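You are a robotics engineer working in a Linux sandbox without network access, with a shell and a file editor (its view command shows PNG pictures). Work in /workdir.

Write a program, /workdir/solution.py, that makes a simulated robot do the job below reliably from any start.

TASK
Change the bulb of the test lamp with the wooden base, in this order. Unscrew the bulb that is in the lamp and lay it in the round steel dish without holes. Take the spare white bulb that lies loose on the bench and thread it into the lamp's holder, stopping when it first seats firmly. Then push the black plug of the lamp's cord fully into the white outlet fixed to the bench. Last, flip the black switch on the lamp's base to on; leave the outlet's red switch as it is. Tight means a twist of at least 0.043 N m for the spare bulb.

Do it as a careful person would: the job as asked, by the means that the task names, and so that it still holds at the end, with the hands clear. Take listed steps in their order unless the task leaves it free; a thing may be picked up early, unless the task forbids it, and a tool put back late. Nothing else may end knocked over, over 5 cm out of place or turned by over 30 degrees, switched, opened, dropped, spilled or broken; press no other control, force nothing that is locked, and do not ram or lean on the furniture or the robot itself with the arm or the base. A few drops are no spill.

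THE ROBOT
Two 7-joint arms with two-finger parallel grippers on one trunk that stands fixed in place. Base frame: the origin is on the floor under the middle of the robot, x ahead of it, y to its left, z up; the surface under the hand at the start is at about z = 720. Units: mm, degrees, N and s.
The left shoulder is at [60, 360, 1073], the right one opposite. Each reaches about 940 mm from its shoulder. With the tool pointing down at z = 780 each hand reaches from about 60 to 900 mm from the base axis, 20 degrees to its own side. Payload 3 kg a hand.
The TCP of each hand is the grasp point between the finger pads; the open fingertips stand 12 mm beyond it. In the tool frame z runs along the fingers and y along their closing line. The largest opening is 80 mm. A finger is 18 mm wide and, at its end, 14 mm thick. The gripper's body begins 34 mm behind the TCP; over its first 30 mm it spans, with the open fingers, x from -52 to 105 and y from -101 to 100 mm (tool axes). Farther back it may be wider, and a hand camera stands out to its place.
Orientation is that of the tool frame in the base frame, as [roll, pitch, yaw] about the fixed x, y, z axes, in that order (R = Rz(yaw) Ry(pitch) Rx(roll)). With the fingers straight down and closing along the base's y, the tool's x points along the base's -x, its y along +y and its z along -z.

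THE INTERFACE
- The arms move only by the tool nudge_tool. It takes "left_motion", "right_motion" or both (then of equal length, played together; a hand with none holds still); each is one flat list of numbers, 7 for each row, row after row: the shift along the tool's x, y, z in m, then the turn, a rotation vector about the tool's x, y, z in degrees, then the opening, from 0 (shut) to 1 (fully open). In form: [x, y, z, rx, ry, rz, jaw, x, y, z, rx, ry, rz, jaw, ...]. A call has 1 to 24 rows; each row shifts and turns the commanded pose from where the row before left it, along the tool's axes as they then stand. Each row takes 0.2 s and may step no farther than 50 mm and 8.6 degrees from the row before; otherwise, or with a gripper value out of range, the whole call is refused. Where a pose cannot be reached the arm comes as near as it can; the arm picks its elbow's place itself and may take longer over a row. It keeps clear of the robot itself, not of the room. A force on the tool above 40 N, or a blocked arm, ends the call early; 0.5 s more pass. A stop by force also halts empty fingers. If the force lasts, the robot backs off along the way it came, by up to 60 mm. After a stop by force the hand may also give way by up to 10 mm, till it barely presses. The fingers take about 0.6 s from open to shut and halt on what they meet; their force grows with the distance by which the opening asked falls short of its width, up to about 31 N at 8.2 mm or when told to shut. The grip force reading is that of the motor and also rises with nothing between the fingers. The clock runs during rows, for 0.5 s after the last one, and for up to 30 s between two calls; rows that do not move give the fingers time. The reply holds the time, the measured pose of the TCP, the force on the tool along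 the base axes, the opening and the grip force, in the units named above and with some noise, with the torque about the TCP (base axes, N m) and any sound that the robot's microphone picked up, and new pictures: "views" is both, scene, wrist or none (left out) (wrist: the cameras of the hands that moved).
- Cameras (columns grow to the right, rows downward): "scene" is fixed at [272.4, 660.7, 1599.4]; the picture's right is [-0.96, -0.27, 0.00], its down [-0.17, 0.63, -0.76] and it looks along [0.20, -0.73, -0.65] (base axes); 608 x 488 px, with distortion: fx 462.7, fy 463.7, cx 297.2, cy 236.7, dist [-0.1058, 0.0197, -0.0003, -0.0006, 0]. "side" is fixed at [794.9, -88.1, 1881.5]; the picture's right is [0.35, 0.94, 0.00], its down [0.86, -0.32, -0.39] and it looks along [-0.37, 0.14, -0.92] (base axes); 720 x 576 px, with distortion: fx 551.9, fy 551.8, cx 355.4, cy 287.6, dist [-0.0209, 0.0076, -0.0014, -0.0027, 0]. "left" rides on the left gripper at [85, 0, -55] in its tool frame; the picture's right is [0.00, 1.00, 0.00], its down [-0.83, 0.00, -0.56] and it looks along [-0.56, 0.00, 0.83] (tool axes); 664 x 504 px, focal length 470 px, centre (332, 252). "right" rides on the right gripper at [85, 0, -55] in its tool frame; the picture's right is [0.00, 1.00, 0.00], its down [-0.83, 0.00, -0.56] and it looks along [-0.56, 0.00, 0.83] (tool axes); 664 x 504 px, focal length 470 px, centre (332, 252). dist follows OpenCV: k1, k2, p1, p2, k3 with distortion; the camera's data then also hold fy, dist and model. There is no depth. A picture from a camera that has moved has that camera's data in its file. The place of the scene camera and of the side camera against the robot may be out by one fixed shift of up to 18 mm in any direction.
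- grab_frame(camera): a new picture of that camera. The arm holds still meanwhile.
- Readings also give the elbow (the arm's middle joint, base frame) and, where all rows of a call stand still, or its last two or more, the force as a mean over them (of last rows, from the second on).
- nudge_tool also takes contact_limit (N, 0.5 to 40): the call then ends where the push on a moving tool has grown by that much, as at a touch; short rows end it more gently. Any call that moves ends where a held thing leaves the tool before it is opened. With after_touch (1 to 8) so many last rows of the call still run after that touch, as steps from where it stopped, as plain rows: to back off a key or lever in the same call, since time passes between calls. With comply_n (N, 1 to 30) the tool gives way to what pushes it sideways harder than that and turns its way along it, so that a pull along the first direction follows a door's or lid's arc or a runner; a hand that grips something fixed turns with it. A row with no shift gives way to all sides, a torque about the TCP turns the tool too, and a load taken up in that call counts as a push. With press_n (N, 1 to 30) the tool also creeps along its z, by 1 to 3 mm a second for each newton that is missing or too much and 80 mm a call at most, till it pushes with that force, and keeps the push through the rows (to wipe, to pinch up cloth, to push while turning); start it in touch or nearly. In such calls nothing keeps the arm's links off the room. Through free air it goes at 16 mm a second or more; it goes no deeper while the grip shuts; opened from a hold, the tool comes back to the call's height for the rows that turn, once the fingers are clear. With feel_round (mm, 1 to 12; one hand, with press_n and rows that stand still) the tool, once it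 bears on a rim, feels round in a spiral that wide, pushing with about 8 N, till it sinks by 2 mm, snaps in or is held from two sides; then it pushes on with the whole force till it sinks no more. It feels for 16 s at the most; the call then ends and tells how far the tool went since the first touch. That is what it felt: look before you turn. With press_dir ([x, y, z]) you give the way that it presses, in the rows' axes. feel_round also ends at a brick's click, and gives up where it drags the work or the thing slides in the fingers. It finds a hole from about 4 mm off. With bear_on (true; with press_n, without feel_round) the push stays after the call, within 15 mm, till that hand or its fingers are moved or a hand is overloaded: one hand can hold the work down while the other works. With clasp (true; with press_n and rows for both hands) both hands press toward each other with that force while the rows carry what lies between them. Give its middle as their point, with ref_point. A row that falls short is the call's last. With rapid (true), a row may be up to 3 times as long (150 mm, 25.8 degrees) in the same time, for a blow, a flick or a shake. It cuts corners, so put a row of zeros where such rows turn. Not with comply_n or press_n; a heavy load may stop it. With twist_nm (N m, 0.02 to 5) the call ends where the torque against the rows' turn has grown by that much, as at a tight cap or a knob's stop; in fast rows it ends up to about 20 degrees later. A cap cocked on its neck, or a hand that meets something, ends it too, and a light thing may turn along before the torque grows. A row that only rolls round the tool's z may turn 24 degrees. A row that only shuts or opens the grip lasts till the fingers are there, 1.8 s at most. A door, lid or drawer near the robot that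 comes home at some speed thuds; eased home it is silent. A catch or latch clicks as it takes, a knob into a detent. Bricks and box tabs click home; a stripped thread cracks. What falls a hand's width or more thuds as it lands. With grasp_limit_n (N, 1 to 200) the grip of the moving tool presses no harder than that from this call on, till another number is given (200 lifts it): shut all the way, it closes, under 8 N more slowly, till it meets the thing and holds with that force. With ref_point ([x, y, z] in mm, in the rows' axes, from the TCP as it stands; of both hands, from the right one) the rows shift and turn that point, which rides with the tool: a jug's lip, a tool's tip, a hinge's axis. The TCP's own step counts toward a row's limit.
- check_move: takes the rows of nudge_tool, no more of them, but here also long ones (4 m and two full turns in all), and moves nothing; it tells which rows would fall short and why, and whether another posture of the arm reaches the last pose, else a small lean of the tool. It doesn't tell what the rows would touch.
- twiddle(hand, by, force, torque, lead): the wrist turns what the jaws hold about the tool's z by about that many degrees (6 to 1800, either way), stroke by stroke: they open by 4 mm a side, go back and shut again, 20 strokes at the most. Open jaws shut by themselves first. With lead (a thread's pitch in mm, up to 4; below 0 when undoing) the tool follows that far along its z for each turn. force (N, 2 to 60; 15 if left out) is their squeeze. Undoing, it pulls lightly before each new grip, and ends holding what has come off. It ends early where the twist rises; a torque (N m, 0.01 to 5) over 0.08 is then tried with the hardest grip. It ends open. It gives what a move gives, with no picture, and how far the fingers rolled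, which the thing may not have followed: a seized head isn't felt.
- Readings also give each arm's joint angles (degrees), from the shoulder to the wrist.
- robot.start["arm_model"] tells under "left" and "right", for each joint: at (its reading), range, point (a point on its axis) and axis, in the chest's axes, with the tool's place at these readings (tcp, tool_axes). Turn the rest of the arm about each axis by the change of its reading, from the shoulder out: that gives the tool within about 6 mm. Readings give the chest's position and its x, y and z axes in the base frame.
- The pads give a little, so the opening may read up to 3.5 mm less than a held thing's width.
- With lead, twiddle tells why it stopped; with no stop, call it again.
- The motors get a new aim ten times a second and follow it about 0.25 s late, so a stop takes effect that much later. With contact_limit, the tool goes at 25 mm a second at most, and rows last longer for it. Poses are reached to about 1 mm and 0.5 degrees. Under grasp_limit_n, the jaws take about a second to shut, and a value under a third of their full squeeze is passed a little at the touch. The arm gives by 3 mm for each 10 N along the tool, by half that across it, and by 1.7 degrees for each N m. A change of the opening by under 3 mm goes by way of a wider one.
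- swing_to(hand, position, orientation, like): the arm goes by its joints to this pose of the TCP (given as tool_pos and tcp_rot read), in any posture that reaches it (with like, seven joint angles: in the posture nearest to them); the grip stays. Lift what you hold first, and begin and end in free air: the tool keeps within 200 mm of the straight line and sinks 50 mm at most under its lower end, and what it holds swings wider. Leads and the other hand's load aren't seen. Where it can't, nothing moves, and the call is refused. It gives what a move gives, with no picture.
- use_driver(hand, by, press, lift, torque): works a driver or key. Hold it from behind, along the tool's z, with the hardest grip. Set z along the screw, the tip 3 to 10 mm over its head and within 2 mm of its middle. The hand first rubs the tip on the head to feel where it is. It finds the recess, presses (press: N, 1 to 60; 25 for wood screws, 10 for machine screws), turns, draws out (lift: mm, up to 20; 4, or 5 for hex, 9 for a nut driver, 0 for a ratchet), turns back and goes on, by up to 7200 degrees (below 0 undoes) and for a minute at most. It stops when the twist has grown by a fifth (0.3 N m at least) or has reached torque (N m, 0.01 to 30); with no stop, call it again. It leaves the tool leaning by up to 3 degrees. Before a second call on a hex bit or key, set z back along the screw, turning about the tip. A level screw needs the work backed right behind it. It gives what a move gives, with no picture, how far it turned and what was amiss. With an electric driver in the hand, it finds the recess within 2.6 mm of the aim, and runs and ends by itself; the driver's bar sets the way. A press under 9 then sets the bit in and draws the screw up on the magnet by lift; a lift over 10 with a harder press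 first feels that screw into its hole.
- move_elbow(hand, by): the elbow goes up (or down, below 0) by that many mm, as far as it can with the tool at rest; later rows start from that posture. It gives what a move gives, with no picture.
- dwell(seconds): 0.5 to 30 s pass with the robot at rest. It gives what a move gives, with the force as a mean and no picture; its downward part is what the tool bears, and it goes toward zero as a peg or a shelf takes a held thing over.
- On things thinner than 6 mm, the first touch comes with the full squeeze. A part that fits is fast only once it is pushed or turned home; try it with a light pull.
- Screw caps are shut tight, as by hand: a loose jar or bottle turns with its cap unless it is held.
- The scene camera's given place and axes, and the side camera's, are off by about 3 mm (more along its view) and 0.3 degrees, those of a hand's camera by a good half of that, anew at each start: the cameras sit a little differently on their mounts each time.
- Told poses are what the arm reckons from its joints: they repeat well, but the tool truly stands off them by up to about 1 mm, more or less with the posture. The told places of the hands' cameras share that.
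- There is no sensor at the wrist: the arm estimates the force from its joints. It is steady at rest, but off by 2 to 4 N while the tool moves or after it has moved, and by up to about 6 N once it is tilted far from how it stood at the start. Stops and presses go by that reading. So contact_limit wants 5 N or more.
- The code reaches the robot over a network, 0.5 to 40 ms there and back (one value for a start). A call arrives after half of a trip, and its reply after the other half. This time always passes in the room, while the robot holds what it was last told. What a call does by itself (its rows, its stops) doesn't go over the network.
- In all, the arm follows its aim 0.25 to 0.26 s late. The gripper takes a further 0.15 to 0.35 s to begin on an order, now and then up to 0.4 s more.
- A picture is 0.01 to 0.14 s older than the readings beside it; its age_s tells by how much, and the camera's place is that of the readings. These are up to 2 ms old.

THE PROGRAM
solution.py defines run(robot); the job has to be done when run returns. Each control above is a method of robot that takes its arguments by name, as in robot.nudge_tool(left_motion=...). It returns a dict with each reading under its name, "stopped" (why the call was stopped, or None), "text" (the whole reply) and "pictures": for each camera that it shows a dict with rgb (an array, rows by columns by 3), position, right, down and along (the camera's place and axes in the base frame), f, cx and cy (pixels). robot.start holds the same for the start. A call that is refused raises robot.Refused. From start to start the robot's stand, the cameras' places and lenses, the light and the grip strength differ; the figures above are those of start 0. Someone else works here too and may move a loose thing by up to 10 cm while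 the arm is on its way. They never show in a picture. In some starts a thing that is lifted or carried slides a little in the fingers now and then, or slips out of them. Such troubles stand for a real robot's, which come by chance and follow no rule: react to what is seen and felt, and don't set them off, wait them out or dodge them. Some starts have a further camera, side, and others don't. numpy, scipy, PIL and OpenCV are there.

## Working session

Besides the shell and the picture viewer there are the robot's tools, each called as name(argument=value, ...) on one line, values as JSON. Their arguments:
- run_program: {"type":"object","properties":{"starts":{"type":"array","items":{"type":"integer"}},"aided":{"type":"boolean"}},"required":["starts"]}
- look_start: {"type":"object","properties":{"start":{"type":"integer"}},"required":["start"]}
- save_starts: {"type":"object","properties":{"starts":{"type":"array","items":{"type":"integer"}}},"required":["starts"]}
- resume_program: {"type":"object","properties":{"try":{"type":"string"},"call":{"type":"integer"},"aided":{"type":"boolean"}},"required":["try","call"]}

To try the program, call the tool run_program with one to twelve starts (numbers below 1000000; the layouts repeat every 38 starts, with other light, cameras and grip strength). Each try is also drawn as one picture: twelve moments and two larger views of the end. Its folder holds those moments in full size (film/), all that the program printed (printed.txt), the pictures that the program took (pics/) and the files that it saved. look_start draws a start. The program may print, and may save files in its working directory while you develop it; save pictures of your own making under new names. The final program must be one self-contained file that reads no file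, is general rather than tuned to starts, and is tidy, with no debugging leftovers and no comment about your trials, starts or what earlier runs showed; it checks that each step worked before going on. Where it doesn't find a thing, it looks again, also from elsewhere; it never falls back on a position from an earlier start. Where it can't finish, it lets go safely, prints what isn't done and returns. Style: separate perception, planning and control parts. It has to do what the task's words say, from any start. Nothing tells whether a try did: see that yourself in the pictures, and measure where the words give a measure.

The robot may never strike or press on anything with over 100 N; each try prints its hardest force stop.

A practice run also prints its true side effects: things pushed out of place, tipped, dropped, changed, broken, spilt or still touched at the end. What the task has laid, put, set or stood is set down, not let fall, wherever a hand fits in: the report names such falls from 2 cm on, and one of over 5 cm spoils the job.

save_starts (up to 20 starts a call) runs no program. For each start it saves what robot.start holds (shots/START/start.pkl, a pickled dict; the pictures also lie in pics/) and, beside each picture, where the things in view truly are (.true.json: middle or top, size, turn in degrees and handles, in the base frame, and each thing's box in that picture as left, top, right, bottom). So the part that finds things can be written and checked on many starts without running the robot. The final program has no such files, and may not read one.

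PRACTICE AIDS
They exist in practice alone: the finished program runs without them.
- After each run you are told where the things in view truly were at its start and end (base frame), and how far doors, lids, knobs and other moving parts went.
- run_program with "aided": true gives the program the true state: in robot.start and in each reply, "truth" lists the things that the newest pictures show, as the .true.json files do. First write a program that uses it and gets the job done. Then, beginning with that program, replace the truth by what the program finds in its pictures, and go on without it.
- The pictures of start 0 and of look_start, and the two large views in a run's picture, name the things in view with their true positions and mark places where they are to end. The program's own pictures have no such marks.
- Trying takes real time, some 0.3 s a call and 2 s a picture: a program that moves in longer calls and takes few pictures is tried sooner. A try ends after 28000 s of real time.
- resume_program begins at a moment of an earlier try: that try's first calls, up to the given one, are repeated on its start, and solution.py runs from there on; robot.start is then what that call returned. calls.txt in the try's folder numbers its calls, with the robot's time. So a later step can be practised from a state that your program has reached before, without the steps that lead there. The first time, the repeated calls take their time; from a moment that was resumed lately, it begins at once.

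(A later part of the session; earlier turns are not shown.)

```bash
cd /workdir && ls runs/013_start7 && wc -l runs/013_start*/log.txt && cut -c1-220 runs/013_start7/log.txt | head -150
```

```text
calls.txt
dish0.pkl
dish1.pkl
dish2.pkl
dish3.pkl
film
film.png
hold0.pkl
hold1.pkl
hold2_0.pkl
hold3_0.pkl
in0.pkl
in0b.pkl
in1.pkl
in1b.pkl
in2.pkl
in2b.pkl
in3.pkl
in3b.pkl
in4.pkl
in4b.pkl
in5.pkl
in5b.pkl
in6.pkl
in6b.pkl
in7.pkl
in7b.pkl
lamp0.pkl
lamp1.pkl
lamp2.pkl
log.txt
oldup.pkl
outlet.pkl
over.pkl
over_end.pkl
pics
plug0.pkl
plug1.pkl
plug10.pkl
plug2.pkl
plug3.pkl
plug4.pkl
plug5.pkl
plug6.pkl
plug7.pkl
plug8.pkl
plug9.pkl
printed.txt
regrasp.pkl
solution.py
spare0.pkl
spare1.pkl
spare2.pkl
spare3.pkl
sw0.pkl
sw1.pkl
sw2.pkl
sw3.pkl
un0.pkl
un0b.pkl
un1.pkl
un1b.pkl
un2.pkl
un2b.pkl
   52 runs/013_start10/log.txt
   45 runs/013_start11/log.txt
   44 runs/013_start12/log.txt
   51 runs/013_start13/log.txt
   54 runs/013_start14/log.txt
   48 runs/013_start15/log.txt
   58 runs/013_start16/log.txt
   46 runs/013_start17/log.txt
   49 runs/013_start5/log.txt
   52 runs/013_start7/log.txt
   52 runs/013_start8/log.txt
   51 runs/013_start9/log.txt
  602 total
   over 5.1 test lamp [695.0, -230.0, 751.0] -90.0 0 | tcp [ 510.1  -98.7 1229.7] 79.9
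   over 5.1 lamp bulb [700.0, -230.0, 812.0] -90.0 0 | tcp [ 510.1  -98.7 1229.7] 79.9
   over 5.1 steel parts dish [480.0, 90.0, 734.0] -90.0 None | tcp [ 510.1  -98.7 1229.7] 79.9
   over 5.1 black lamp plug [535.0, -159.0, 727.0] -150.0 90 | tcp [ 510.1  -98.7 1229.7] 79.9
   over 5.1 lamp switch [656.0, -230.0, 755.0] -12.0 None | tcp [ 510.1  -98.7 1229.7] 79.9
   lamp0 7.6 outlet switch [620.0, -102.0, 759.0] 12.0 None | tcp [ 700.1 -229.8  930. ] 79.9
   lamp0 7.6 spare bulb [340.0, -150.0, 769.0] -90.0 0 | tcp [ 700.1 -229.8  930. ] 79.9
   un0b 17.5 lamp bulb [700.0, -230.0, 814.0] 120.0 0 | tcp [ 700.4 -229.9  834.7] 58.7
   un1b 28.6 lamp bulb [700.0, -230.0, 816.0] -30.0 0 | tcp [ 699.9 -230.3  836.8] 58.1
   un2b 40.2 lamp bulb [701.0, -231.0, 817.0] 179.0 0 | tcp [ 700.8 -230.4  838.5] 57.0
   oldup 50.0 lamp bulb [700.0, -231.0, 857.0] 179.0 0 | tcp [ 697.3 -231.3  878.2] 56.4
   dish0 52.6 lamp bulb [479.0, 91.0, 859.0] 177.0 70 | tcp [497.3  90.8 869.9] 56.4
   dish1 53.6 lamp bulb [480.0, 89.0, 809.0] 177.0 70 | tcp [499.2  89.2 819.9] 56.4
move err [-0.5  0.6  9.3] 0.2 r 57.8 [497.5, 90.6, 767.3] [-179.8, -25.1, 179.9] F [-1.1, 0.4, 0.7] T [0.18, -0.12, 0.01] g 56.4 15.8  stopped in row 12 (right hand): the force on the tool changed by as much as was asked
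   dish2 57.8 lamp bulb [478.0, 90.0, 759.0] 176.0 76 | tcp [497.5  90.6 767.3] 56.4
   dish3 60.7 lamp bulb [478.0, 98.0, 758.0] 130.0 76 | tcp [497.4  90.2 887.8] 70.4
   spare0 63.0 insulating tape roll [340.0, -350.0, 729.0] -90.0 0 | tcp [ 340.5 -150.8  899. ] 79.9
   spare3 69.3 spare bulb [340.0, -150.0, 869.0] -90.0 0 | tcp [ 339.8 -149.8  890.5] 57.7
   hold0 71.9 spare bulb [701.0, -232.0, 873.0] -90.0 0 | tcp [ 701.  -231.9  893.9] 57.7
   hold1 72.6 spare bulb [699.0, -232.0, 854.0] -90.0 0 | tcp [ 699.2 -231.3  874.7] 57.7
   hold2_0 74.5 spare bulb [700.0, -230.0, 834.0] -90.0 0 | tcp [ 699.6 -230.2  855.2] 57.7
move err [0.4 0.3 7.4] 0.2 r 77.6 [700.0, -229.9, 838.6] [179.8, 0.3, -134.8] F [0.7, -0.8, -0.2] T [0.2, 0.09, 0.2] g 57.7 22.1  stopped in row 13 (right hand): the force on the tool changed by as much as was asked; the
   hold3_0 77.6 spare bulb [700.0, -230.0, 817.0] -90.0 0 | tcp [ 700.  -229.9  838.6] 57.7
screw r 89.0 [700.5, -230.0, 836.9] [179.7, -0.3, 170.1] F [0.3, -0.1, -0.7] T [0.11, 0.05, 0.27] g 58.7 16.5  stopped in row 23 (right hand): the torque grew by the amount asked; the commanded pose is now the measured o
   in0b 89.0 spare bulb [700.0, -230.0, 816.0] 150.0 0 | tcp [ 700.5 -230.   836.9] 58.7
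   in1b 100.9 spare bulb [701.0, -230.0, 815.0] 29.0 0 | tcp [ 701.2 -230.   835.3] 56.8
screw r 109.7 [700.6, -229.6, 832.5] [-179.9, 0.0, -74.5] F [-0.4, -0.2, 0.0] T [0.32, 0.01, 0.2] g 57.8 16.0  stopped in row 6 (right hand): the torque grew by the amount asked; the commanded pose is now the measured on
   in2b 109.7 spare bulb [701.0, -230.0, 815.0] 25.0 0 | tcp [ 700.6 -229.6  832.5] 57.8
screw r 115.4 [701.0, -230.2, 835.6] [-179.8, -0.1, -85.6] F [-0.2, -1.6, 0.7] T [0.12, 0.2, 0.1] g 58.4 17.7  stopped in row 7 (right hand): the torque grew by the amount asked; the commanded pose is now the measured on
   in3b 115.4 spare bulb [701.0, -230.0, 815.0] 9.0 0 | tcp [ 701.  -230.2  835.6] 58.4
screw r 122.3 [700.9, -230.3, 835.3] [-179.8, -0.1, -108.8] F [0.9, -0.1, -0.3] T [0.16, 0.09, 0.19] g 57.7 16.5  stopped in row 11 (right hand): the torque grew by the amount asked; the commanded pose is now the measure
   in4b 122.3 spare bulb [701.0, -230.0, 814.0] -29.0 0 | tcp [ 700.9 -230.3  835.3] 57.7
screw r 129.0 [701.1, -230.2, 834.5] [-179.7, 0.0, -78.6] F [0.2, -0.2, -1.1] T [0.1, -0.02, 0.0] g 57.4 16.5  stopped in row 6 (right hand): the torque grew by the amount asked; the commanded pose is now the measured on
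   in5b 129.0 spare bulb [701.0, -230.0, 814.0] -38.0 0 | tcp [ 701.1 -230.2  834.5] 57.4
screw r 135.3 [701.1, -230.3, 834.6] [179.9, -0.2, -90.8] F [0.6, -0.1, 0.2] T [0.06, -0.29, 0.28] g 57.0 15.2  stopped in row 8 (right hand): the torque grew by the amount asked; the commanded pose is now the measured o
   in6b 135.3 spare bulb [701.0, -230.0, 814.0] -59.0 0 | tcp [ 701.1 -230.3  834.6] 57.0
screw r 142.3 [701.3, -229.6, 834.9] [179.9, 0.0, -94.3] F [-1.4, -0.8, 0.4] T [0.12, 0.02, 0.28] g 58.2 16.8  stopped in row 8 (right hand): the torque grew by the amount asked; the commanded pose is now the measured on
   in7b 142.3 spare bulb [701.0, -230.0, 814.0] -83.0 0 | tcp [ 701.3 -229.6  834.9] 58.2
   plug4 162.8 black lamp plug [535.0, -159.0, 818.0] -150.0 90 | tcp [ 538.1 -164.8  826.2] 27.2
   plug5 166.9 black lamp plug [620.0, -50.0, 824.0] -90.0 0 | tcp [611.4 -49.4 830.6] 27.2
   plug6 168.1 black lamp plug [619.0, -51.0, 798.0] -90.0 1 | tcp [610.2 -50.5 804.9] 27.2
   plug7 169.4 black lamp plug [619.0, -50.0, 787.0] -90.0 1 | tcp [610.7 -49.5 794.3] 27.2
move err [ 0.7 -0.1  6.1] 0.4 r 173.7 [611.4, -49.6, 774.4] [179.9, 45.3, -179.9] F [2.0, 3.2, -6.9] T [-0.24, -0.18, 0.09] g 27.2 45.0  stopped in row 18 (right hand): the force on the tool changed by as much as was ask
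   plug8 173.7 black lamp plug [620.0, -50.0, 767.0] -90.0 0 | tcp [611.4 -49.6 774.4] 27.2
press r 176.2 [611.3, -49.5, 772.9] [179.4, 45.7, 179.4] F [-4.4, -1.9, 27.3] T [-0.46, -0.1, 0.21] g 27.2 44.9   
{'name': 'black lamp plug', 'centre': [620.0, -50.0, 766.0], 'size': [29.0, 15.0, 54.0], 'yaw': -90.0, 'tilt': 1, 'foot_top_z': [739.0, 793.0]}
{'name': 'black lamp plug', 'centre': [620.0, -50.0, 766.0], 'size': [29.0, 15.0, 54.0], 'yaw': -90.0, 'tilt': 0, 'foot_top_z': [739.0, 793.0]}
move err [0.2 0.7 9.1] 0.6 r 188.4 [663.4, -276.3, 772.1] [179.4, 40.4, 179.6] F [1.0, 0.3, 1.5] T [0.18, -0.04, 0.27] g 79.9 0.0  stopped in row 15 (right hand): the force on the tool changed by as much as was asked; th
   sw2 188.4 lamp switch [658.0, -230.0, 755.0] 12.0 None | tcp [ 663.4 -276.3  772.1] 79.9
move err [-0.3 -0.3 -1.2] 0.5 r 189.6 [652.9, -277.3, 786.8] [-179.5, 39.7, -179.6] F [1.2, -0.9, -2.0] T [0.16, -0.38, 0.25] g 79.9 0.0   
move err [-0.8  0.1  0.5] 0.2 r 190.8 [602.4, -276.9, 843.5] [-179.7, 40.0, -179.8] F [2.1, 0.9, -2.1] T [-0.15, -0.13, 0.01] g 79.9 0.1   
move err [ 0.8 -0.5 -0.2] 0.3 r 194.3 [510.8, -100.5, 1229.8] [179.9, -29.8, -179.8] F [-0.2, -0.7, -0.1] T [0.07, 0.04, -0.05] g 79.9 0.1   
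```

```bash
cd /workdir && for s in 9 10 12 14 16 11; do echo == $s; grep -v -E "^   (over|lamp0) " runs/013_start$s/log.txt | sed -e 's/stopped in row \([0-9]*\) (right hand): the \(force\|torque\).*/STOP \1 \2/' -e 's/\.0//g' | grep -v "^move err.*0.[01]   $" | cut -c1-150 | grep -v -E "un[012]b|^\{|sw2" ; done
```

```text
== 9
   oldup 46.2 lamp bulb [701, -130, 857] 180 0 | tcp [ 699.9 -130.7  878. ] 56.5
   dish0 48.9 lamp bulb [479, 189, 862] 179 70 | tcp [497.9 189.2 869.4] 56.5
   dish1 49.9 lamp bulb [479, 191, 812] 178 69 | tcp [498.3 190.6 820.2] 56.5
move err [ 0.3 -0.9  6.8] 0.3 r 54.4 [498.3, 189.1, 764.8] [179.9, -25.3, -179.9] F [-1.4, 0, 2] T [-07, 01, 05] g 56.5 15.7  STOP 13 force
   dish2 54.4 lamp bulb [479, 189, 759] 179 75 | tcp [498.3 189.1 764.8] 56.5
   dish3 57.2 lamp bulb [478, 197, 758] 130 76 | tcp [497.3 188.8 884.4] 70.6
   spare0 59.4 insulating tape roll [340, -250, 729] -90 0 | tcp [339.6 -49.3 899.6] 79.9
   spare3 66.1 spare bulb [340, -50, 870] -90 1 | tcp [339.7 -50.3 890.5] 58
   hold0 68.6 spare bulb [703, -132, 876] -91 1 | tcp [ 703.1 -132.   896.5] 58
   hold1 70.1 spare bulb [702, -131, 855] -90 1 | tcp [ 702.3 -130.7  875.5] 58
   hold2_0 73.1 spare bulb [704, -131, 836] -90 1 | tcp [ 703.4 -130.7  855.9] 58
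move err [ 0.1  0.3 19.7] 0.2 r 74.7 [703.5, -130.4, 851.6] [-179.6, 0, -135] F [-2.3, 0.7, 0.6] T [-0.22, -0.26, 04] g 58 20.2  STOP 5 force
   hold3_0 74.7 spare bulb [704, -131, 832] -90 0 | tcp [ 703.5 -130.4  851.6] 58
   hold4_0 78.9 spare bulb [704, -130, 818] -90 0 | tcp [ 703.5 -129.9  838.1] 57.6
screw r 90.4 [705.6, -130.3, 835] [179.8, -0.1, -148.8] F [-2.3, -0.9, -0.2] T [-06, -0.29, 0.19] g 58.7 16.8  STOP 17 torque
   in0b 90.4 test lamp [702, -130, 751] -90 0 | tcp [ 705.6 -130.3  835. ] 58.7
   in0b 90.4 lamp switch [663, -130, 755] -12 None | tcp [ 705.6 -130.3  835. ] 58.7
   in0b 90.4 spare bulb [707, -130, 817] -169 0 | tcp [ 705.6 -130.3  835. ] 58.7
   in1b 101.6 test lamp [704, -129, 751] -91 0 | tcp [ 707.7 -128.8  836.9] 57.6
   in1b 101.6 lamp switch [666, -128, 755] -12 None | tcp [ 707.7 -128.8  836.9] 57.6
   in1b 101.6 spare bulb [709, -129, 816] 70 0 | tcp [ 707.7 -128.8  836.9] 57.6
   in2b 114.3 test lamp [707, -129, 751] -93 0 | tcp [ 709.4 -128.6  832.2] 56.5
   in2b 114.3 lamp switch [668, -127, 755] -12 None | tcp [ 709.4 -128.6  832.2] 56.5
   in2b 114.3 spare bulb [712, -129, 814] -49 0 | tcp [ 709.4 -128.6  832.2] 56.5
   plug4 135.3 black lamp plug [535, -59, 817] -150 90 | tcp [538.1 -65.2 825.9] 27.4
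   plug5 139.5 black lamp plug [622, 50, 825] -90 1 | tcp [612.4  49.7 831. ] 27.4
   plug6 140.7 black lamp plug [621, 51, 798] -90 1 | tcp [611.4  50.5 804.8] 27.4
   plug7 142.1 black lamp plug [620, 49, 788] -90 1 | tcp [610.7  48.7 794.6] 27.4
move err [0.1 1.3 6.4] 0.1 r 146.3 [610.8, 50, 775] [179.7, 45, 179.7] F [-0.7, 2.3, -5.2] T [-0.19, -0.44, 07] g 27.4 21  STOP 18 force
   plug8 146.3 black lamp plug [620, 50, 769] -90 1 | tcp [610.8  50.  775. ] 27.4
press r 148.9 [611.1, 50, 770.5] [179.6, 45.7, 179.6] F [-4.9, -1.9, 28.2] T [-0.66, -0.42, 07] g 27.7 20.6   ['heard: snap']
   plug9 148.9 black lamp plug [620, 50, 766] -90 0 | tcp [611.1  50.  770.5] 27.7
move err [ 0.2 -0.2  7.9] 0.7 r 161.2 [672, -174.4, 770.9] [179.3, 40.3, 176.2] F [-0.4, 2.3, 0.8] T [-0.21, -0.22, 0] g 79.9 0.1  STOP 15 force
move err [-0.7  0.3 -0.3] 0.5 r 162.4 [661.1, -173.4, 787.7] [-179.5, 39.9, 177.6] F [-0.8, 2.7, -2.6] T [-0.31, -0.32, -0.17] g 79.9 0.2   
== 10
   oldup 50 lamp bulb [700, -231, 857] -179 0 | tcp [ 697.6 -230.9  877.8] 56.4
   dish0 52.7 lamp bulb [480, 90, 861] -180 70 | tcp [498.5  90.  870.6] 56.4
   dish1 53.8 lamp bulb [481, 90, 810] 180 70 | tcp [498.6  90.3 820.4] 56.4
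move err [ 0.4 -0.2  9. ] 0.3 r 58 [498.4, 89.8, 767] [180, -25, -179.7] F [0, 0.8, 1] T [-0.12, 0.15, 0.33] g 56.5 15.7  STOP 12 force
   dish2 58 lamp bulb [480, 90, 759] -179 75 | tcp [498.4  89.8 767. ] 56.5
   dish3 61.1 lamp bulb [478, 79, 758] -131 76 | tcp [497.   89.1 886.5] 70.5
   spare0 64 insulating tape roll [340, -350, 729] -90 0 | tcp [ 341.4 -148.4  900.7] 80
   spare3 71.1 spare bulb [340, -150, 869] -90 1 | tcp [ 339.5 -150.1  890. ] 57.8
   hold0 74.4 spare bulb [701, -230, 875] -90 1 | tcp [ 700.5 -230.1  896.5] 57.8
   hold1 75.8 spare bulb [700, -231, 852] -90 1 | tcp [ 700.3 -230.7  873.7] 57.8
   hold2_0 77.9 spare bulb [701, -230, 834] -90 1 | tcp [ 700.7 -230.   856.1] 57.8
move err [ 0.5  0.1 20.8] 0 r 79.5 [701.2, -229.9, 852.9] [-179.8, -0.2, -135] F [-0.5, 1.6, 0.8] T [-0.21, 0.12, 0.32] g 57.8 22.3  STOP 5 force
   hold3_0 79.5 spare bulb [701, -230, 831] -90 1 | tcp [ 701.2 -229.9  852.9] 57.8
   hold4_0 83.6 spare bulb [701, -230, 819] -90 1 | tcp [ 700.6 -229.9  840.8] 57.8
   in0 87 spare bulb [700, -231, 817] -90 0 | tcp [ 700.3 -229.9  839.9] 79.6
screw r 91.7 [700.2, -230.2, 839.6] [-179.9, 0.3, -92.5] F [0.8, -2.1, 0.5] T [0.14, 0.14, -08] g 58.6 15.5  STOP 8 torque
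   in0b 91.7 spare bulb [700, -231, 817] -113 0 | tcp [ 700.2 -230.2  839.6] 58.6
   in1b 101.6 spare bulb [700, -231, 816] 128 0 | tcp [ 699.9 -230.6  836.8] 57.4
screw r 111.9 [700.5, -230.8, 834.3] [179.5, -0.2, -95.6] F [0.3, 1.3, -0.2] T [-0.11, 0.23, 0.12] g 58.6 15.2  STOP 8 torque
   in2b 111.9 spare bulb [700, -231, 816] 102 0 | tcp [ 700.5 -230.8  834.3] 58.6
   in3b 121.3 spare bulb [700, -231, 815] -18 0 | tcp [ 700.2 -230.6  835.5] 57.8
   in4b 134.6 spare bulb [700, -231, 813] -138 0 | tcp [ 700.7 -230.9  832.3] 58.6
screw r 145 [700.1, -231, 831.4] [179.8, -0.1, -98.7] F [3.6, -0.5, 2] T [-0.12, 0.51, 0.11] g 56.9 15.2  STOP 9 torque
   in5b 145 spare bulb [700, -231, 813] -167 0 | tcp [ 700.1 -231.   831.4] 56.9
screw r 151.3 [700.2, -230.9, 833.4] [-180, -0.1, -83.2] F [0.6, 0.3, 2.2] T [-04, 0.3, 07] g 58.3 15.2  STOP 6 torque
   in6b 151.3 spare bulb [700, -231, 813] 180 0 | tcp [ 700.2 -230.9  833.4] 58.3
screw r 157.1 [700.2, -231.2, 833.9] [-180, -0.2, -77.5] F [1.4, 1.1, 2.9] T [-0.27, 0.41, 07] g 56.7 15.6  STOP 6 torque
   in7b 157.1 spare bulb [700, -231, 813] 172 0 | tcp [ 700.2 -231.2  833.9] 56.7
   plug4 178 black lamp plug [535, -160, 818] -150 90 | tcp [ 538.3 -164.6  826.5] 27.1
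   plug5 182.2 black lamp plug [619, -49, 824] -90 1 | tcp [611.2 -49.5 830.1] 27.1
   plug6 183.4 black lamp plug [619, -51, 799] -90 1 | tcp [611.2 -51.6 805.2] 27.1
   plug7 184.7 black lamp plug [619, -50, 788] -90 1 | tcp [611.4 -49.9 794.6] 27.1
move err [ 0.9 -0.1  4.1] 0.5 r 188.8 [612.3, -50, 772.7] [179.6, 45.2, 179.8] F [3.2, -2, 10.9] T [01, 0.27, 0.28] g 27.1 40.9   ['heard: snap']
   plug8 188.8 black lamp plug [620, -50, 766] -90 1 | tcp [612.3 -50.  772.7] 27.1
press r 191.3 [612.2, -50, 772.1] [179.6, 45.6, 179.8] F [-0.1, -4.8, 27.6] T [-0.18, 0.38, 0.26] g 27.1 41.4   
move err [0.9 0.1 9.1] 0.7 r 203.7 [662.3, -277.3, 772.1] [179.3, 40.5, 178.4] F [2, -1.1, 3] T [0, 0.46, -0.1] g 80 0.1  STOP 15 force
== 12
   oldup 49.1 lamp bulb [703, -131, 857] 179 0 | tcp [ 700.2 -131.   878. ] 56.4
   dish0 51.8 lamp bulb [480, 191, 862] 176 70 | tcp [499.1 190.6 870.6] 56.4
   dish1 52.7 lamp bulb [480, 190, 811] 178 70 | tcp [498.7 190.  820. ] 56.4
move err [0.8 0.3 8.2] 0.3 r 57.2 [498.8, 190.3, 766.2] [-179.7, -25, 179.7] F [0.9, -1.8, 1] T [02, 0.18, 06] g 56.4 16.9  STOP 12 force
   dish2 57.2 lamp bulb [479, 190, 759] 175 76 | tcp [498.8 190.3 766.2] 56.4
   dish3 59.9 lamp bulb [479, 199, 758] 130 76 | tcp [497.8 189.8 885.9] 70.5
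   spare0 62 insulating tape roll [340, -250, 729] -90 0 | tcp [340.6 -49.9 900.5] 80.1
   spare3 68.2 spare bulb [340, -50, 869] -90 0 | tcp [339.5 -49.9 890.6] 57.6
   hold0 71.3 spare bulb [703, -132, 873] -98 1 | tcp [ 703.5 -131.4  894. ] 56.1
   hold1 72 spare bulb [703, -131, 854] -98 0 | tcp [ 702.6 -130.4  875.6] 56.1
   hold2_0 74 spare bulb [703, -130, 835] -98 1 | tcp [ 703.  -129.8  856.2] 56.1
move err [-0.5 -0.2  6.8] 0.4 r 77.5 [702.5, -130, 839] [-179.8, 0, -135] F [-1.9, -1.1, -0.6] T [-02, -0.13, 03] g 56.1 23.9  STOP 15 force
   hold3_0 77.5 spare bulb [703, -130, 817] -98 0 | tcp [ 702.5 -130.   839. ] 56.1
screw r 89.1 [703, -129.7, 836.6] [-179.8, 0.2, 176.2] F [-1.1, -3.2, -1.7] T [0.32, -09, 09] g 57.9 16.9  STOP 23 torque
   in0b 89.1 spare bulb [703, -130, 816] 148 0 | tcp [ 703.  -129.7  836.6] 57.9
   in1b 103.8 spare bulb [704, -130, 815] 28 0 | tcp [ 703.3 -129.6  834.8] 56.7
   in2b 116.5 lamp switch [662, -128, 755] -12 None | tcp [ 703.9 -128.4  832.2] 58.2
   in2b 116.5 spare bulb [705, -129, 814] -92 0 | tcp [ 703.9 -128.4  832.2] 58.2
   plug4 136.2 black lamp plug [535, -59, 817] -150 91 | tcp [537.6 -64.5 826.2] 27.3
   plug5 140.3 black lamp plug [622, 50, 820] -90 1 | tcp [612.4  50.1 829.9] 27
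   plug6 141.5 black lamp plug [620, 51, 794] -90 1 | tcp [611.4  50.4 804.3] 27
   plug7 142.6 black lamp plug [621, 49, 789] -90 1 | tcp [611.8  48.9 798.8] 27
move err [-0.4  1.1  4.5] 0.5 r 146.8 [611.4, 50, 777.3] [179.6, 45.1, 179.6] F [-3.6, 1, 6.7] T [-02, -0.62, 0.23] g 27 31.2   ['heard: snap']
   plug8 146.8 black lamp plug [620, 50, 767] -90 1 | tcp [611.4  50.  777.3] 27
press r 149.3 [610.8, 50.4, 775.5] [179.3, 45.5, 179.4] F [-9.9, -3.7, 26.7] T [-0.16, -0.72, 0.2] g 27 30.5   
move err [0.5 0.7 8. ] 1 r 161.4 [666.9, -174.7, 771] [178.9, 40.5, 178.2] F [-1.8, 0.3, 1.4] T [-02, -0.29, 0.18] g 80.1 0  STOP 16 force
== 14
   oldup 51 lamp bulb [702, -179, 859] 179 0 | tcp [ 699.6 -179.6  878.3] 56.4
   dish0 53.8 lamp bulb [481, 141, 863] 178 70 | tcp [498.9 141.  871.6] 56.4
   dish1 54.8 lamp bulb [481, 141, 811] 177 70 | tcp [498.4 140.7 820.3] 56.4
move err [0.1 0.5 8.2] 0.2 r 59.3 [498.1, 140.5, 766.2] [-179.9, -24.8, 179.9] F [-0.7, -0.4, 0.8] T [-0.12, 0, 0.12] g 56.5 19.2  STOP 13 force
   dish2 59.3 lamp bulb [480, 140, 759] 176 76 | tcp [498.1 140.5 766.2] 56.5
   dish3 62 lamp bulb [480, 149, 758] 131 76 | tcp [498.1 139.8 886. ] 70.5
   spare0 64.4 insulating tape roll [340, -300, 729] -90 0 | tcp [ 340.8 -100.3  900.3] 80
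   spare3 71 spare bulb [340, -100, 869] -90 0 | tcp [ 340.  -100.2  890.4] 57.6
   hold0 73.6 spare bulb [703, -180, 873] -90 0 | tcp [ 703.  -179.9  894.4] 57.6
   hold1 74.4 spare bulb [702, -179, 853] -91 1 | tcp [ 701.6 -179.9  874.7] 57.6
   hold2_0 76.3 spare bulb [702, -179, 835] -90 0 | tcp [ 701.2 -179.4  856.1] 57.6
move err [0.7 0.1 6.5] 0.5 r 80 [701.9, -179.3, 838.6] [-179.9, -0.2, -135.2] F [-0.3, 0.8, -0.7] T [-0.12, 0.1, 0.14] g 57.6 22.1  STOP 15 force
   hold3_0 80 spare bulb [702, -179, 817] -91 0 | tcp [ 701.9 -179.3  838.6] 57.6
screw r 88.6 [702.2, -178.3, 838.3] [179.8, -0.2, -83] F [-1.7, -0.2, -0.9] T [-0.18, 03, 0.3] g 58.5 18.6  STOP 6 torque
   in0b 88.6 spare bulb [702, -179, 817] -104 0 | tcp [ 702.2 -178.3  838.3] 58.5
screw r 97.5 [702.5, -179.7, 837.4] [180, 0.1, -131.1] F [-0.8, 0.4, -0.1] T [-02, -0.15, 0.2] g 56.3 17.6  STOP 15 torque
   in1b 97.5 spare bulb [702, -179, 817] -165 0 | tcp [ 702.5 -179.7  837.4] 56.3
   in2b 108.6 spare bulb [703, -179, 815] 75 0 | tcp [ 702.9 -179.5  837.1] 58.2
screw r 120.8 [702.4, -179.2, 831.5] [180, 0.1, -143.5] F [1.1, -1.1, -1.2] T [01, 0.13, 0.22] g 56 18.6  STOP 17 torque
   in3b 120.8 spare bulb [703, -179, 815] 1 0 | tcp [ 702.4 -179.2  831.5] 56
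screw r 132.7 [703.4, -179.1, 834.1] [-179.8, 0, -160.4] F [-2.8, 0.1, 0.4] T [-03, -0.13, 0.25] g 56.1 17.8  STOP 19 torque
   in4b 132.7 spare bulb [703, -179, 814] -89 0 | tcp [ 703.4 -179.1  834.1] 56.1
screw r 143 [703.4, -178.8, 834.8] [-179.8, 0, -101.2] F [-1.2, 0, -0.1] T [08, -0.13, 0.15] g 58.6 16.7  STOP 9 torque
   in5b 143 spare bulb [703, -179, 813] -120 0 | tcp [ 703.4 -178.8  834.8] 58.6
screw r 150.6 [703.3, -179.5, 833.2] [179.7, 0, -107.3] F [-1.3, 0.5, -0.5] T [-0.12, -01, 0.18] g 58.5 17.6  STOP 11 torque
   in6b 150.6 spare bulb [703, -179, 813] -158 0 | tcp [ 703.3 -179.5  833.2] 58.5
screw r 158.8 [703.5, -178.7, 833.7] [179.8, -0.1, -105.9] F [1.3, -0.1, -1.8] T [-0.22, 0.15, 0.13] g 58.5 18  STOP 11 torque
   in7b 158.8 spare bulb [703, -179, 813] 167 0 | tcp [ 703.5 -178.7  833.7] 58.5
   plug4 179.7 black lamp plug [535, -108, 819] -150 90 | tcp [ 538.3 -114.9  826.7] 27.2
   plug5 184.1 black lamp plug [620, 1, 823] -91 0 | tcp [6.128e+02 600e-01 8.300e+02] 27.2
   plug6 185.3 black lamp plug [619, 0, 797] -90 0 | tcp [6.113e+02 200e-01 847e+02] 27.2
   plug7 186.7 black lamp plug [620, 0, 788] -90 0 | tcp [612.4  -0.  795.4] 27.2
move err [-0.3  0.1  5.4] 0.4 r 191 [612.1, 0.1, 774.8] [179.9, 45.3, -179.6] F [1.5, 0.7, -6.4] T [04, -0.2, 02] g 27.2 38  STOP 18 force
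   plug8 191 black lamp plug [620, 0, 768] -90 0 | tcp [6.121e+02 100e-01 7.748e+02] 27.2
press r 193.6 [612.1, 0.3, 772.9] [179.3, 45.9, 179.8] F [-3.9, -4.3, 27.8] T [-0.14, 01, 03] g 27.2 38.2   ['heard: snap']
   plug9 193.6 black lamp plug [620, 0, 766] -90 0 | tcp [6.121e+02 300e-01 7.729e+02] 27.2
move err [ 0.6 -0.1  8.7] 0.7 r 206.4 [667.4, -227.2, 771.7] [179.2, 40.3, -178.6] F [0.8, -0.1, -0.4] T [-07, -06, -0.1] g 80 0  STOP 15 force
move err [ 0.6 -0.7  0.1] 0.2 r 211.5 [510.6, -100.7, 1230.1] [179.8, -30.1, -179.8] F [-1.6, 1, -0.5] T [-0.18, 0.14, 0.31] g 80 0.2   
== 16
   oldup 47.5 lamp bulb [705, -234, 857] -180 0 | tcp [ 702.7 -233.6  877.6] 56.3
   dish0 50.2 lamp bulb [478, 89, 862] -180 70 | tcp [496.6  89.5 871.1] 56.3
   dish1 51.2 lamp bulb [481, 91, 811] -180 70 | tcp [498.9  90.6 819.7] 56.3
move err [0.1 0.2 8. ] 0.1 r 55.5 [498.1, 90.2, 766] [-180, -24.9, -179.9] F [-0.1, 1.2, 2.2] T [03, -04, 0.11] g 56.5 15.9  STOP 13 force
   dish2 55.5 lamp bulb [479, 90, 759] 180 76 | tcp [498.1  90.2 766. ] 56.5
   dish3 58.4 lamp bulb [477, 114, 758] 113 76 | tcp [497.7  89.9 885.5] 70.4
   spare0 60.5 insulating tape roll [340, -350, 729] -90 0 | tcp [ 338.4 -149.5  900. ] 80.1
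   spare3 66.7 spare bulb [340, -151, 870] -90 1 | tcp [ 340.6 -150.6  890.5] 57.9
   hold0 69.2 spare bulb [705, -235, 875] -90 1 | tcp [ 705.6 -233.1  895.2] 57.9
   hold1 69.9 spare bulb [705, -236, 855] -90 1 | tcp [ 705.1 -234.5  875. ] 57.6
   hold2_0 72 spare bulb [705, -233, 836] -91 1 | tcp [ 704.9 -231.8  856.1] 57.6
move err [ 0.7  0.3 19.8] 0.1 r 73.8 [705.6, -231.5, 851.9] [179.9, -0.1, -135.4] F [-1.5, 0.2, 0.6] T [08, -0.16, 03] g 57.6 23.5  STOP 6 force
   hold3_0 73.8 spare bulb [705, -233, 831] -91 1 | tcp [ 705.6 -231.5  851.9] 57.6
   hold4_0 77.9 spare bulb [705, -233, 818] -90 1 | tcp [ 704.9 -232.   839.3] 57.6
   in0b 88.2 test lamp [703, -234, 751] -87 0 | tcp [ 705.  -232.8  837.7] 58.5
   in0b 88.2 lamp switch [664, -236, 755] -12 None | tcp [ 705.  -232.8  837.7] 58.5
   in0b 88.2 spare bulb [708, -233, 816] 150 0 | tcp [ 705.  -232.8  837.7] 58.5
   in1b 100.2 test lamp [705, -234, 751] -87 0 | tcp [ 708.5 -232.6  836.3] 56.5
   in1b 100.2 lamp switch [667, -236, 755] -12 None | tcp [ 708.5 -232.6  836.3] 56.5
   in1b 100.2 spare bulb [710, -233, 815] 29 0 | tcp [ 708.5 -232.6  836.3] 56.5
   in2b 112.9 test lamp [707, -234, 751] -86 0 | tcp [ 710.3 -233.   832.8] 57.9
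   in2b 112.9 lamp switch [669, -237, 755] -12 None | tcp [ 710.3 -233.   832.8] 57.9
   in2b 112.9 spare bulb [712, -234, 814] -91 0 | tcp [ 710.3 -233.   832.8] 57.9
   in3b 125.3 test lamp [709, -235, 751] -86 0 | tcp [ 712.3 -233.8  830.6] 58.5
   in3b 125.3 lamp switch [671, -238, 755] -12 None | tcp [ 712.3 -233.8  830.6] 58.5
   in3b 125.3 spare bulb [714, -234, 813] 149 0 | tcp [ 712.3 -233.8  830.6] 58.5
screw r 135.6 [715.1, -234.1, 834] [179.9, 0, -129.7] F [-2, -0.4, 1.7] T [-0.16, -07, 04] g 56.1 18.9  STOP 15 torque
   in4b 135.6 test lamp [711, -235, 751] -90 0 | tcp [ 715.1 -234.1  834. ] 56.1
   in4b 135.6 lamp switch [673, -234, 755] -12 None | tcp [ 715.1 -234.1  834. ] 56.1
   in4b 135.6 spare bulb [716, -235, 812] 88 0 | tcp [ 715.1 -234.1  834. ] 56.1
   plug4 155.1 black lamp plug [535, -159, 816] -150 91 | tcp [ 537.9 -165.7  826. ] 27.3
   plug5 159.2 black lamp plug [623, -49, 824] -90 1 | tcp [612.  -49.5 831.5] 27.3
   plug6 160.4 black lamp plug [623, -50, 796] -90 1 | tcp [612.2 -50.8 804.1] 27.3
   plug7 161.5 black lamp plug [619, -50, 788] -90 1 | tcp [608.8 -50.7 795.9] 27.3
move err [0.7 0.4 5. ] 0.5 r 165.6 [609.5, -50.3, 774.9] [-180, 45.4, 179.9] F [-4.1, 3.6, 7.3] T [-02, -0.6, -05] g 27.3 31.5   ['heard: snap']
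   plug8 165.6 black lamp plug [620, -50, 767] -90 0 | tcp [609.5 -50.3 774.9] 27.3
press r 168.2 [609.3, -50.5, 773.8] [179.9, 45.8, 179.8] F [-9.5, -1.5, 27.6] T [-09, -0.67, -01] g 27.3 32.2   
move err [1.2 0.2 8.7] 0.8 r 180.7 [679.4, -280.8, 771.7] [179, 40.1, 179.3] F [-3.9, 3, 0] T [01, -0.44, -0.12] g 80.1 0  STOP 14 force
move err [-1.2 -0.3 -0.8] 0.6 r 181.9 [667, -281.3, 787.2] [-179.2, 40.1, -179.4] F [-4.5, 3.8, -2.9] T [-0.13, -0.54, -04] g 80.1 0   
move err [ 0.  -1.2  1.4] 0.5 r 185.9 [510, -101.2, 1231.4] [179.5, -29.9, -180] F [0, 1, 2.8] T [03, -0.19, 0.16] g 80.1 0   
== 11
   un0 10.9 spare bulb [340, -100, 769] -90 0 | tcp [ 699.8 -180.1  832.9] 79.9
   oldup 49 lamp bulb [701, -180, 858] 179 0 | tcp [ 698.5 -180.9  877.6] 56.5
   dish0 51.7 lamp bulb [480, 141, 860] 176 70 | tcp [498.1 140.9 869.6] 56.5
   dish1 52.8 lamp bulb [480, 140, 810] 177 70 | tcp [498.8 139.8 819.1] 56.5
move err [-0.1  0.4  8.3] 0.1 r 57 [497.9, 140.4, 766.3] [180, -25.1, -180] F [3.4, 0.6, 1.3] T [-01, 0.32, 07] g 56.5 15.6  STOP 12 force
   dish2 57 lamp bulb [479, 140, 759] 176 76 | tcp [497.9 140.4 766.3] 56.5
   dish3 59.9 lamp bulb [479, 148, 758] 130 76 | tcp [497.3 139.6 885.9] 70.6
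   spare0 62.3 insulating tape roll [340, -300, 729] -90 0 | tcp [ 340.5 -100.   899.3] 79.6
   spare3 68.7 spare bulb [340, -100, 869] -90 0 | tcp [ 340.1 -100.6  890.5] 57.6
   hold0 71.4 spare bulb [701, -180, 872] -90 1 | tcp [ 701.5 -181.   893.4] 57.6
   hold1 72.1 spare bulb [701, -179, 854] -90 0 | tcp [ 700.9 -180.   875.6] 57.6
   hold2_0 74.2 spare bulb [700, -180, 835] -90 0 | tcp [ 700.3 -180.7  856.3] 57.6
move err [0.5 0.2 6.6] 0.1 r 77.3 [700.8, -180.5, 838.9] [180, -0.1, -135.1] F [2.3, 1.5, 1.1] T [-0.22, 09, 03] g 57.6 23.7  STOP 13 force
   hold3_0 77.3 spare bulb [701, -180, 817] -90 0 | tcp [ 700.8 -180.5  838.9] 57.6
   in0b 87.8 spare bulb [701, -180, 816] 150 0 | tcp [ 701.5 -180.4  837. ] 58.7
   in1b 101.1 spare bulb [701, -180, 815] 29 0 | tcp [ 701.4 -180.2  832.8] 56.9
   in2b 113.8 spare bulb [701, -180, 814] -91 0 | tcp [ 701.8 -180.5  832.6] 58
   in3b 127.1 spare bulb [700, -180, 813] 150 0 | tcp [ 701.3 -180.7  832. ] 58.7
screw r 137.4 [699.9, -178.4, 829.8] [179.7, 0, -106.1] F [2.6, 1.4, -0.9] T [02, 0.29, 0.15] g 56.5 15.8  STOP 10 torque
   in4b 137.4 spare bulb [699, -180, 812] 113 0 | tcp [ 699.9 -178.4  829.8] 56.5
screw r 144.6 [699.9, -180.1, 832.5] [-179.7, -0.1, -97.5] F [-0.2, 0.2, -0.2] T [-09, -08, 0.15] g 56.9 15.6  STOP 9 torque
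   in5b 144.6 test lamp [695, -179, 751] -99 0 | tcp [ 699.9 -180.1  832.5] 56.9
   in5b 144.6 lamp switch [657, -173, 755] -12 None | tcp [ 699.9 -180.1  832.5] 56.9
   in5b 144.6 spare bulb [700, -180, 812] 85 0 | tcp [ 699.9 -180.1  832.5] 56.9
   plug4 165.4 black lamp plug [536, -110, 818] -150 91 | tcp [ 538.5 -115.1  826.9] 27.4
   plug5 169.7 black lamp plug [621, -1, 821] -90 3 | tcp [612.4  -1.1 830.1] 27
   plug6 170.8 black lamp plug [621, 1, 795] -90 3 | tcp [6.118e+02 600e-01 844e+02] 27
   plug7 172 black lamp plug [619, 0, 789] -90 3 | tcp [ 6.105e+02 -500e-01  7.980e+02] 27
move err [ 0.2  0.4 19.9] 0.2 r 174.4 [610.7, -0.1, 791.9] [-180, 45.1, 179.7] F [2.6, 0.5, 1.2] T [-0.11, 0, -03] g 27 39.9  STOP 9 force
   plug8 174.4 black lamp plug [619, 0, 783] -90 3 | tcp [ 6.107e+02 -100e-01  7.919e+02] 27
move err [-0.2  1.   9.1] 0.3 r 186 [655, -219.3, 772.1] [179.6, 40, 170.9] F [1.1, -1.4, 0.9] T [0.24, -0.16, 01] g 79.9 0  STOP 13 force
move err [-0.5 -0.7 -0.4] 0.4 r 187.2 [644.9, -219.4, 787.6] [-179.7, 39.7, 171.4] F [2.7, 1, -0.3] T [-04, 0.15, -09] g 79.9 0.2   
```

```bash
cd /workdir && cat dev/mont.py dev/ortho.py && python3 dev/mont.py /tmp/m.png 2 1 runs/013_start{5,7,9,16}/over.pkl; nproc; python3 -c "import cv2,scipy,numpy;print(cv2.__version__,scipy.__version__,numpy.__version__)"
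```

```text
import sys, cv2, numpy as np, pickle, os
out=sys.argv[1]; cols=int(sys.argv[2]); sc=float(sys.argv[3]); ims=[]
for f in sys.argv[4:]:
    if f.endswith('.pkl'):
        d=pickle.load(open(f,'rb')); im=list(d['pictures'].values())[0]['rgb'][...,::-1].copy()
    else: im=cv2.imread(f)
    im=cv2.resize(im,(int(664*sc),int(504*sc)),interpolation=cv2.INTER_AREA if sc<1 else cv2.INTER_CUBIC)
    cv2.putText(im,'/'.join(f.split('/')[-3:]).replace('pics/','').replace('runs/',''),(4,14),0,0.45,(0,255,0),1); ims.append(im)
while len(ims)%cols: ims.append(ims[0]*0)
cv2.imwrite(out,np.vstack([np.hstack(ims[i:i+cols]) for i in range(0,len(ims),cols)]))
import pickle, numpy as np, cv2, json
def load(f):
    if f.endswith('.pkl'):
        return list(pickle.load(open(f,'rb'))['pictures'].values())[0]
    p={k:(np.array(v) if isinstance(v,list) else v) for k,v in json.load(open(f[:-4]+'.json')).items()}
    p['rgb']=cv2.imread(f)[...,::-1].copy(); return p
def proj(p,P):
    R=np.array([p['right'],p['down'],p['along']]); q=(np.array(P,float)-p['position'])@R.T
    return q[...,:2]/q[...,2:]*p['f']+[p['cx'],p['cy']]
def ortho(p,o,ex,ey,xr,yr,s,grid=10):
    X,Y=np.meshgrid(np.arange(xr[0],xr[1],1/s),np.arange(yr[0],yr[1],1/s))
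    P=np.array(o)+X[...,None]*np.array(ex)+Y[...,None]*np.array(ey)
    u=proj(p,P).astype(np.float32)-0.5
    im=cv2.remap(p['rgb'],u[...,0],u[...,1],cv2.INTER_CUBIC)[...,::-1].copy()
    ov=im.copy()
    for x in range(int(np.ceil(xr[0]/grid))*grid,int(xr[1]),grid):
        c=int((x-xr[0])*s); cv2.line(ov,(c,0),(c,im.shape[0]),(0,255,0),1); cv2.putText(im,str(x),(c+1,12),0,.38,(0,255,255),1)
    for y in range(int(np.ceil(yr[0]/grid))*grid,int(yr[1]),grid):
        c=int((y-yr[0])*s); cv2.line(ov,(0,c),(im.shape[1],c),(0,255,0),1); cv2.putText(im,str(y),(1,c-2),0,.38,(0,255,255),1)
    return cv2.addWeighted(im,.75,ov,.25,0)
2
4.12.0 1.16.1 2.3.5
```

View /tmp/m.png

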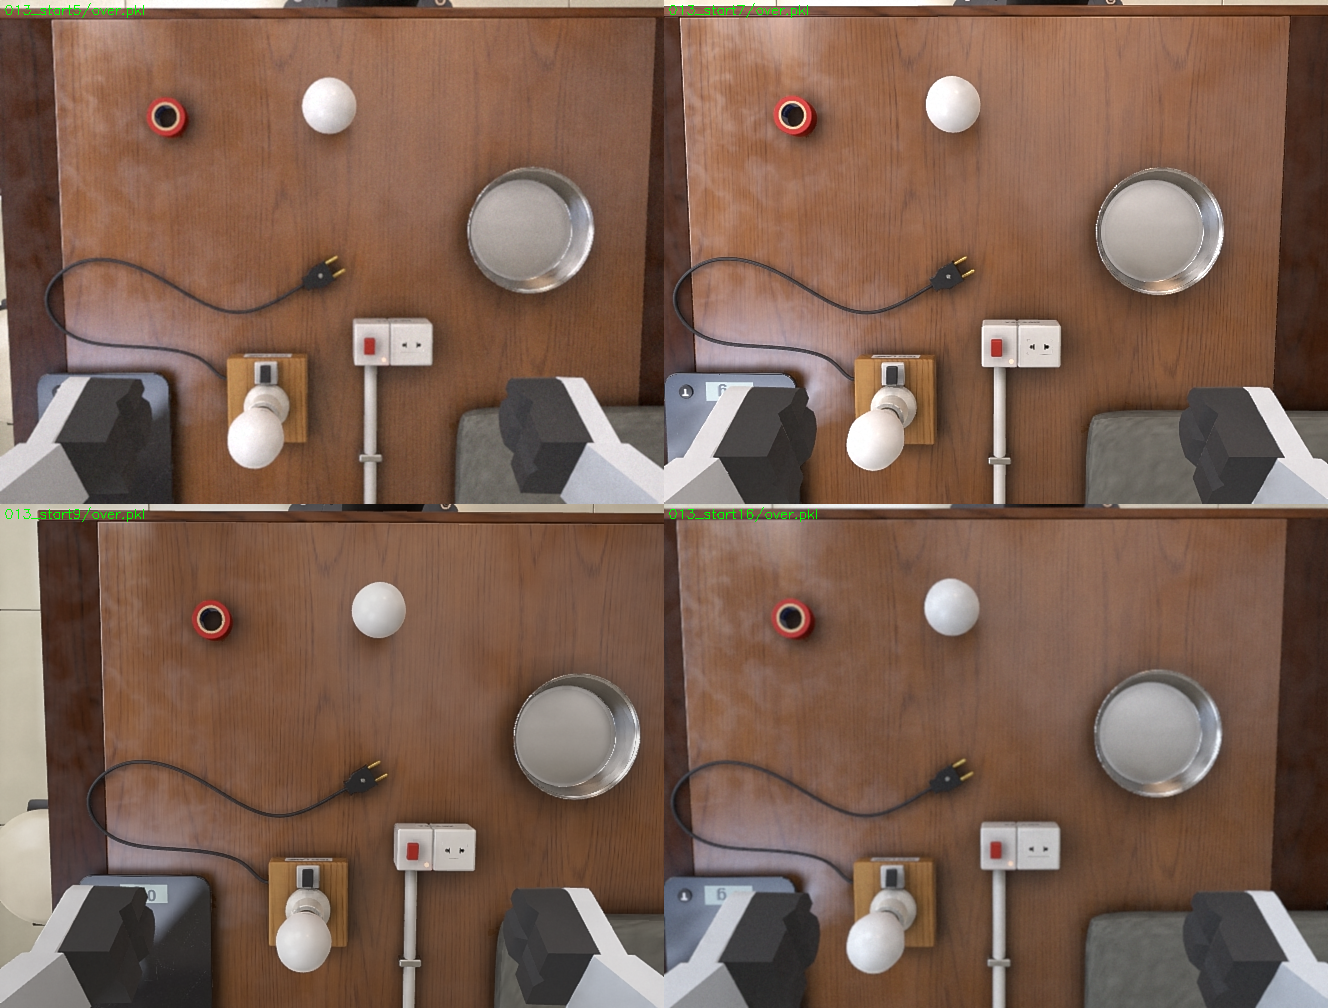

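```bash
cd /workdir && python3 dev/mont.py /tmp/m.png 3 1 runs/013_start5/{lamp0,lamp1,in0,in0b,oldup,spare0,hold0,hold1,hold2_0}.pkl
```

```text
(no output)
```

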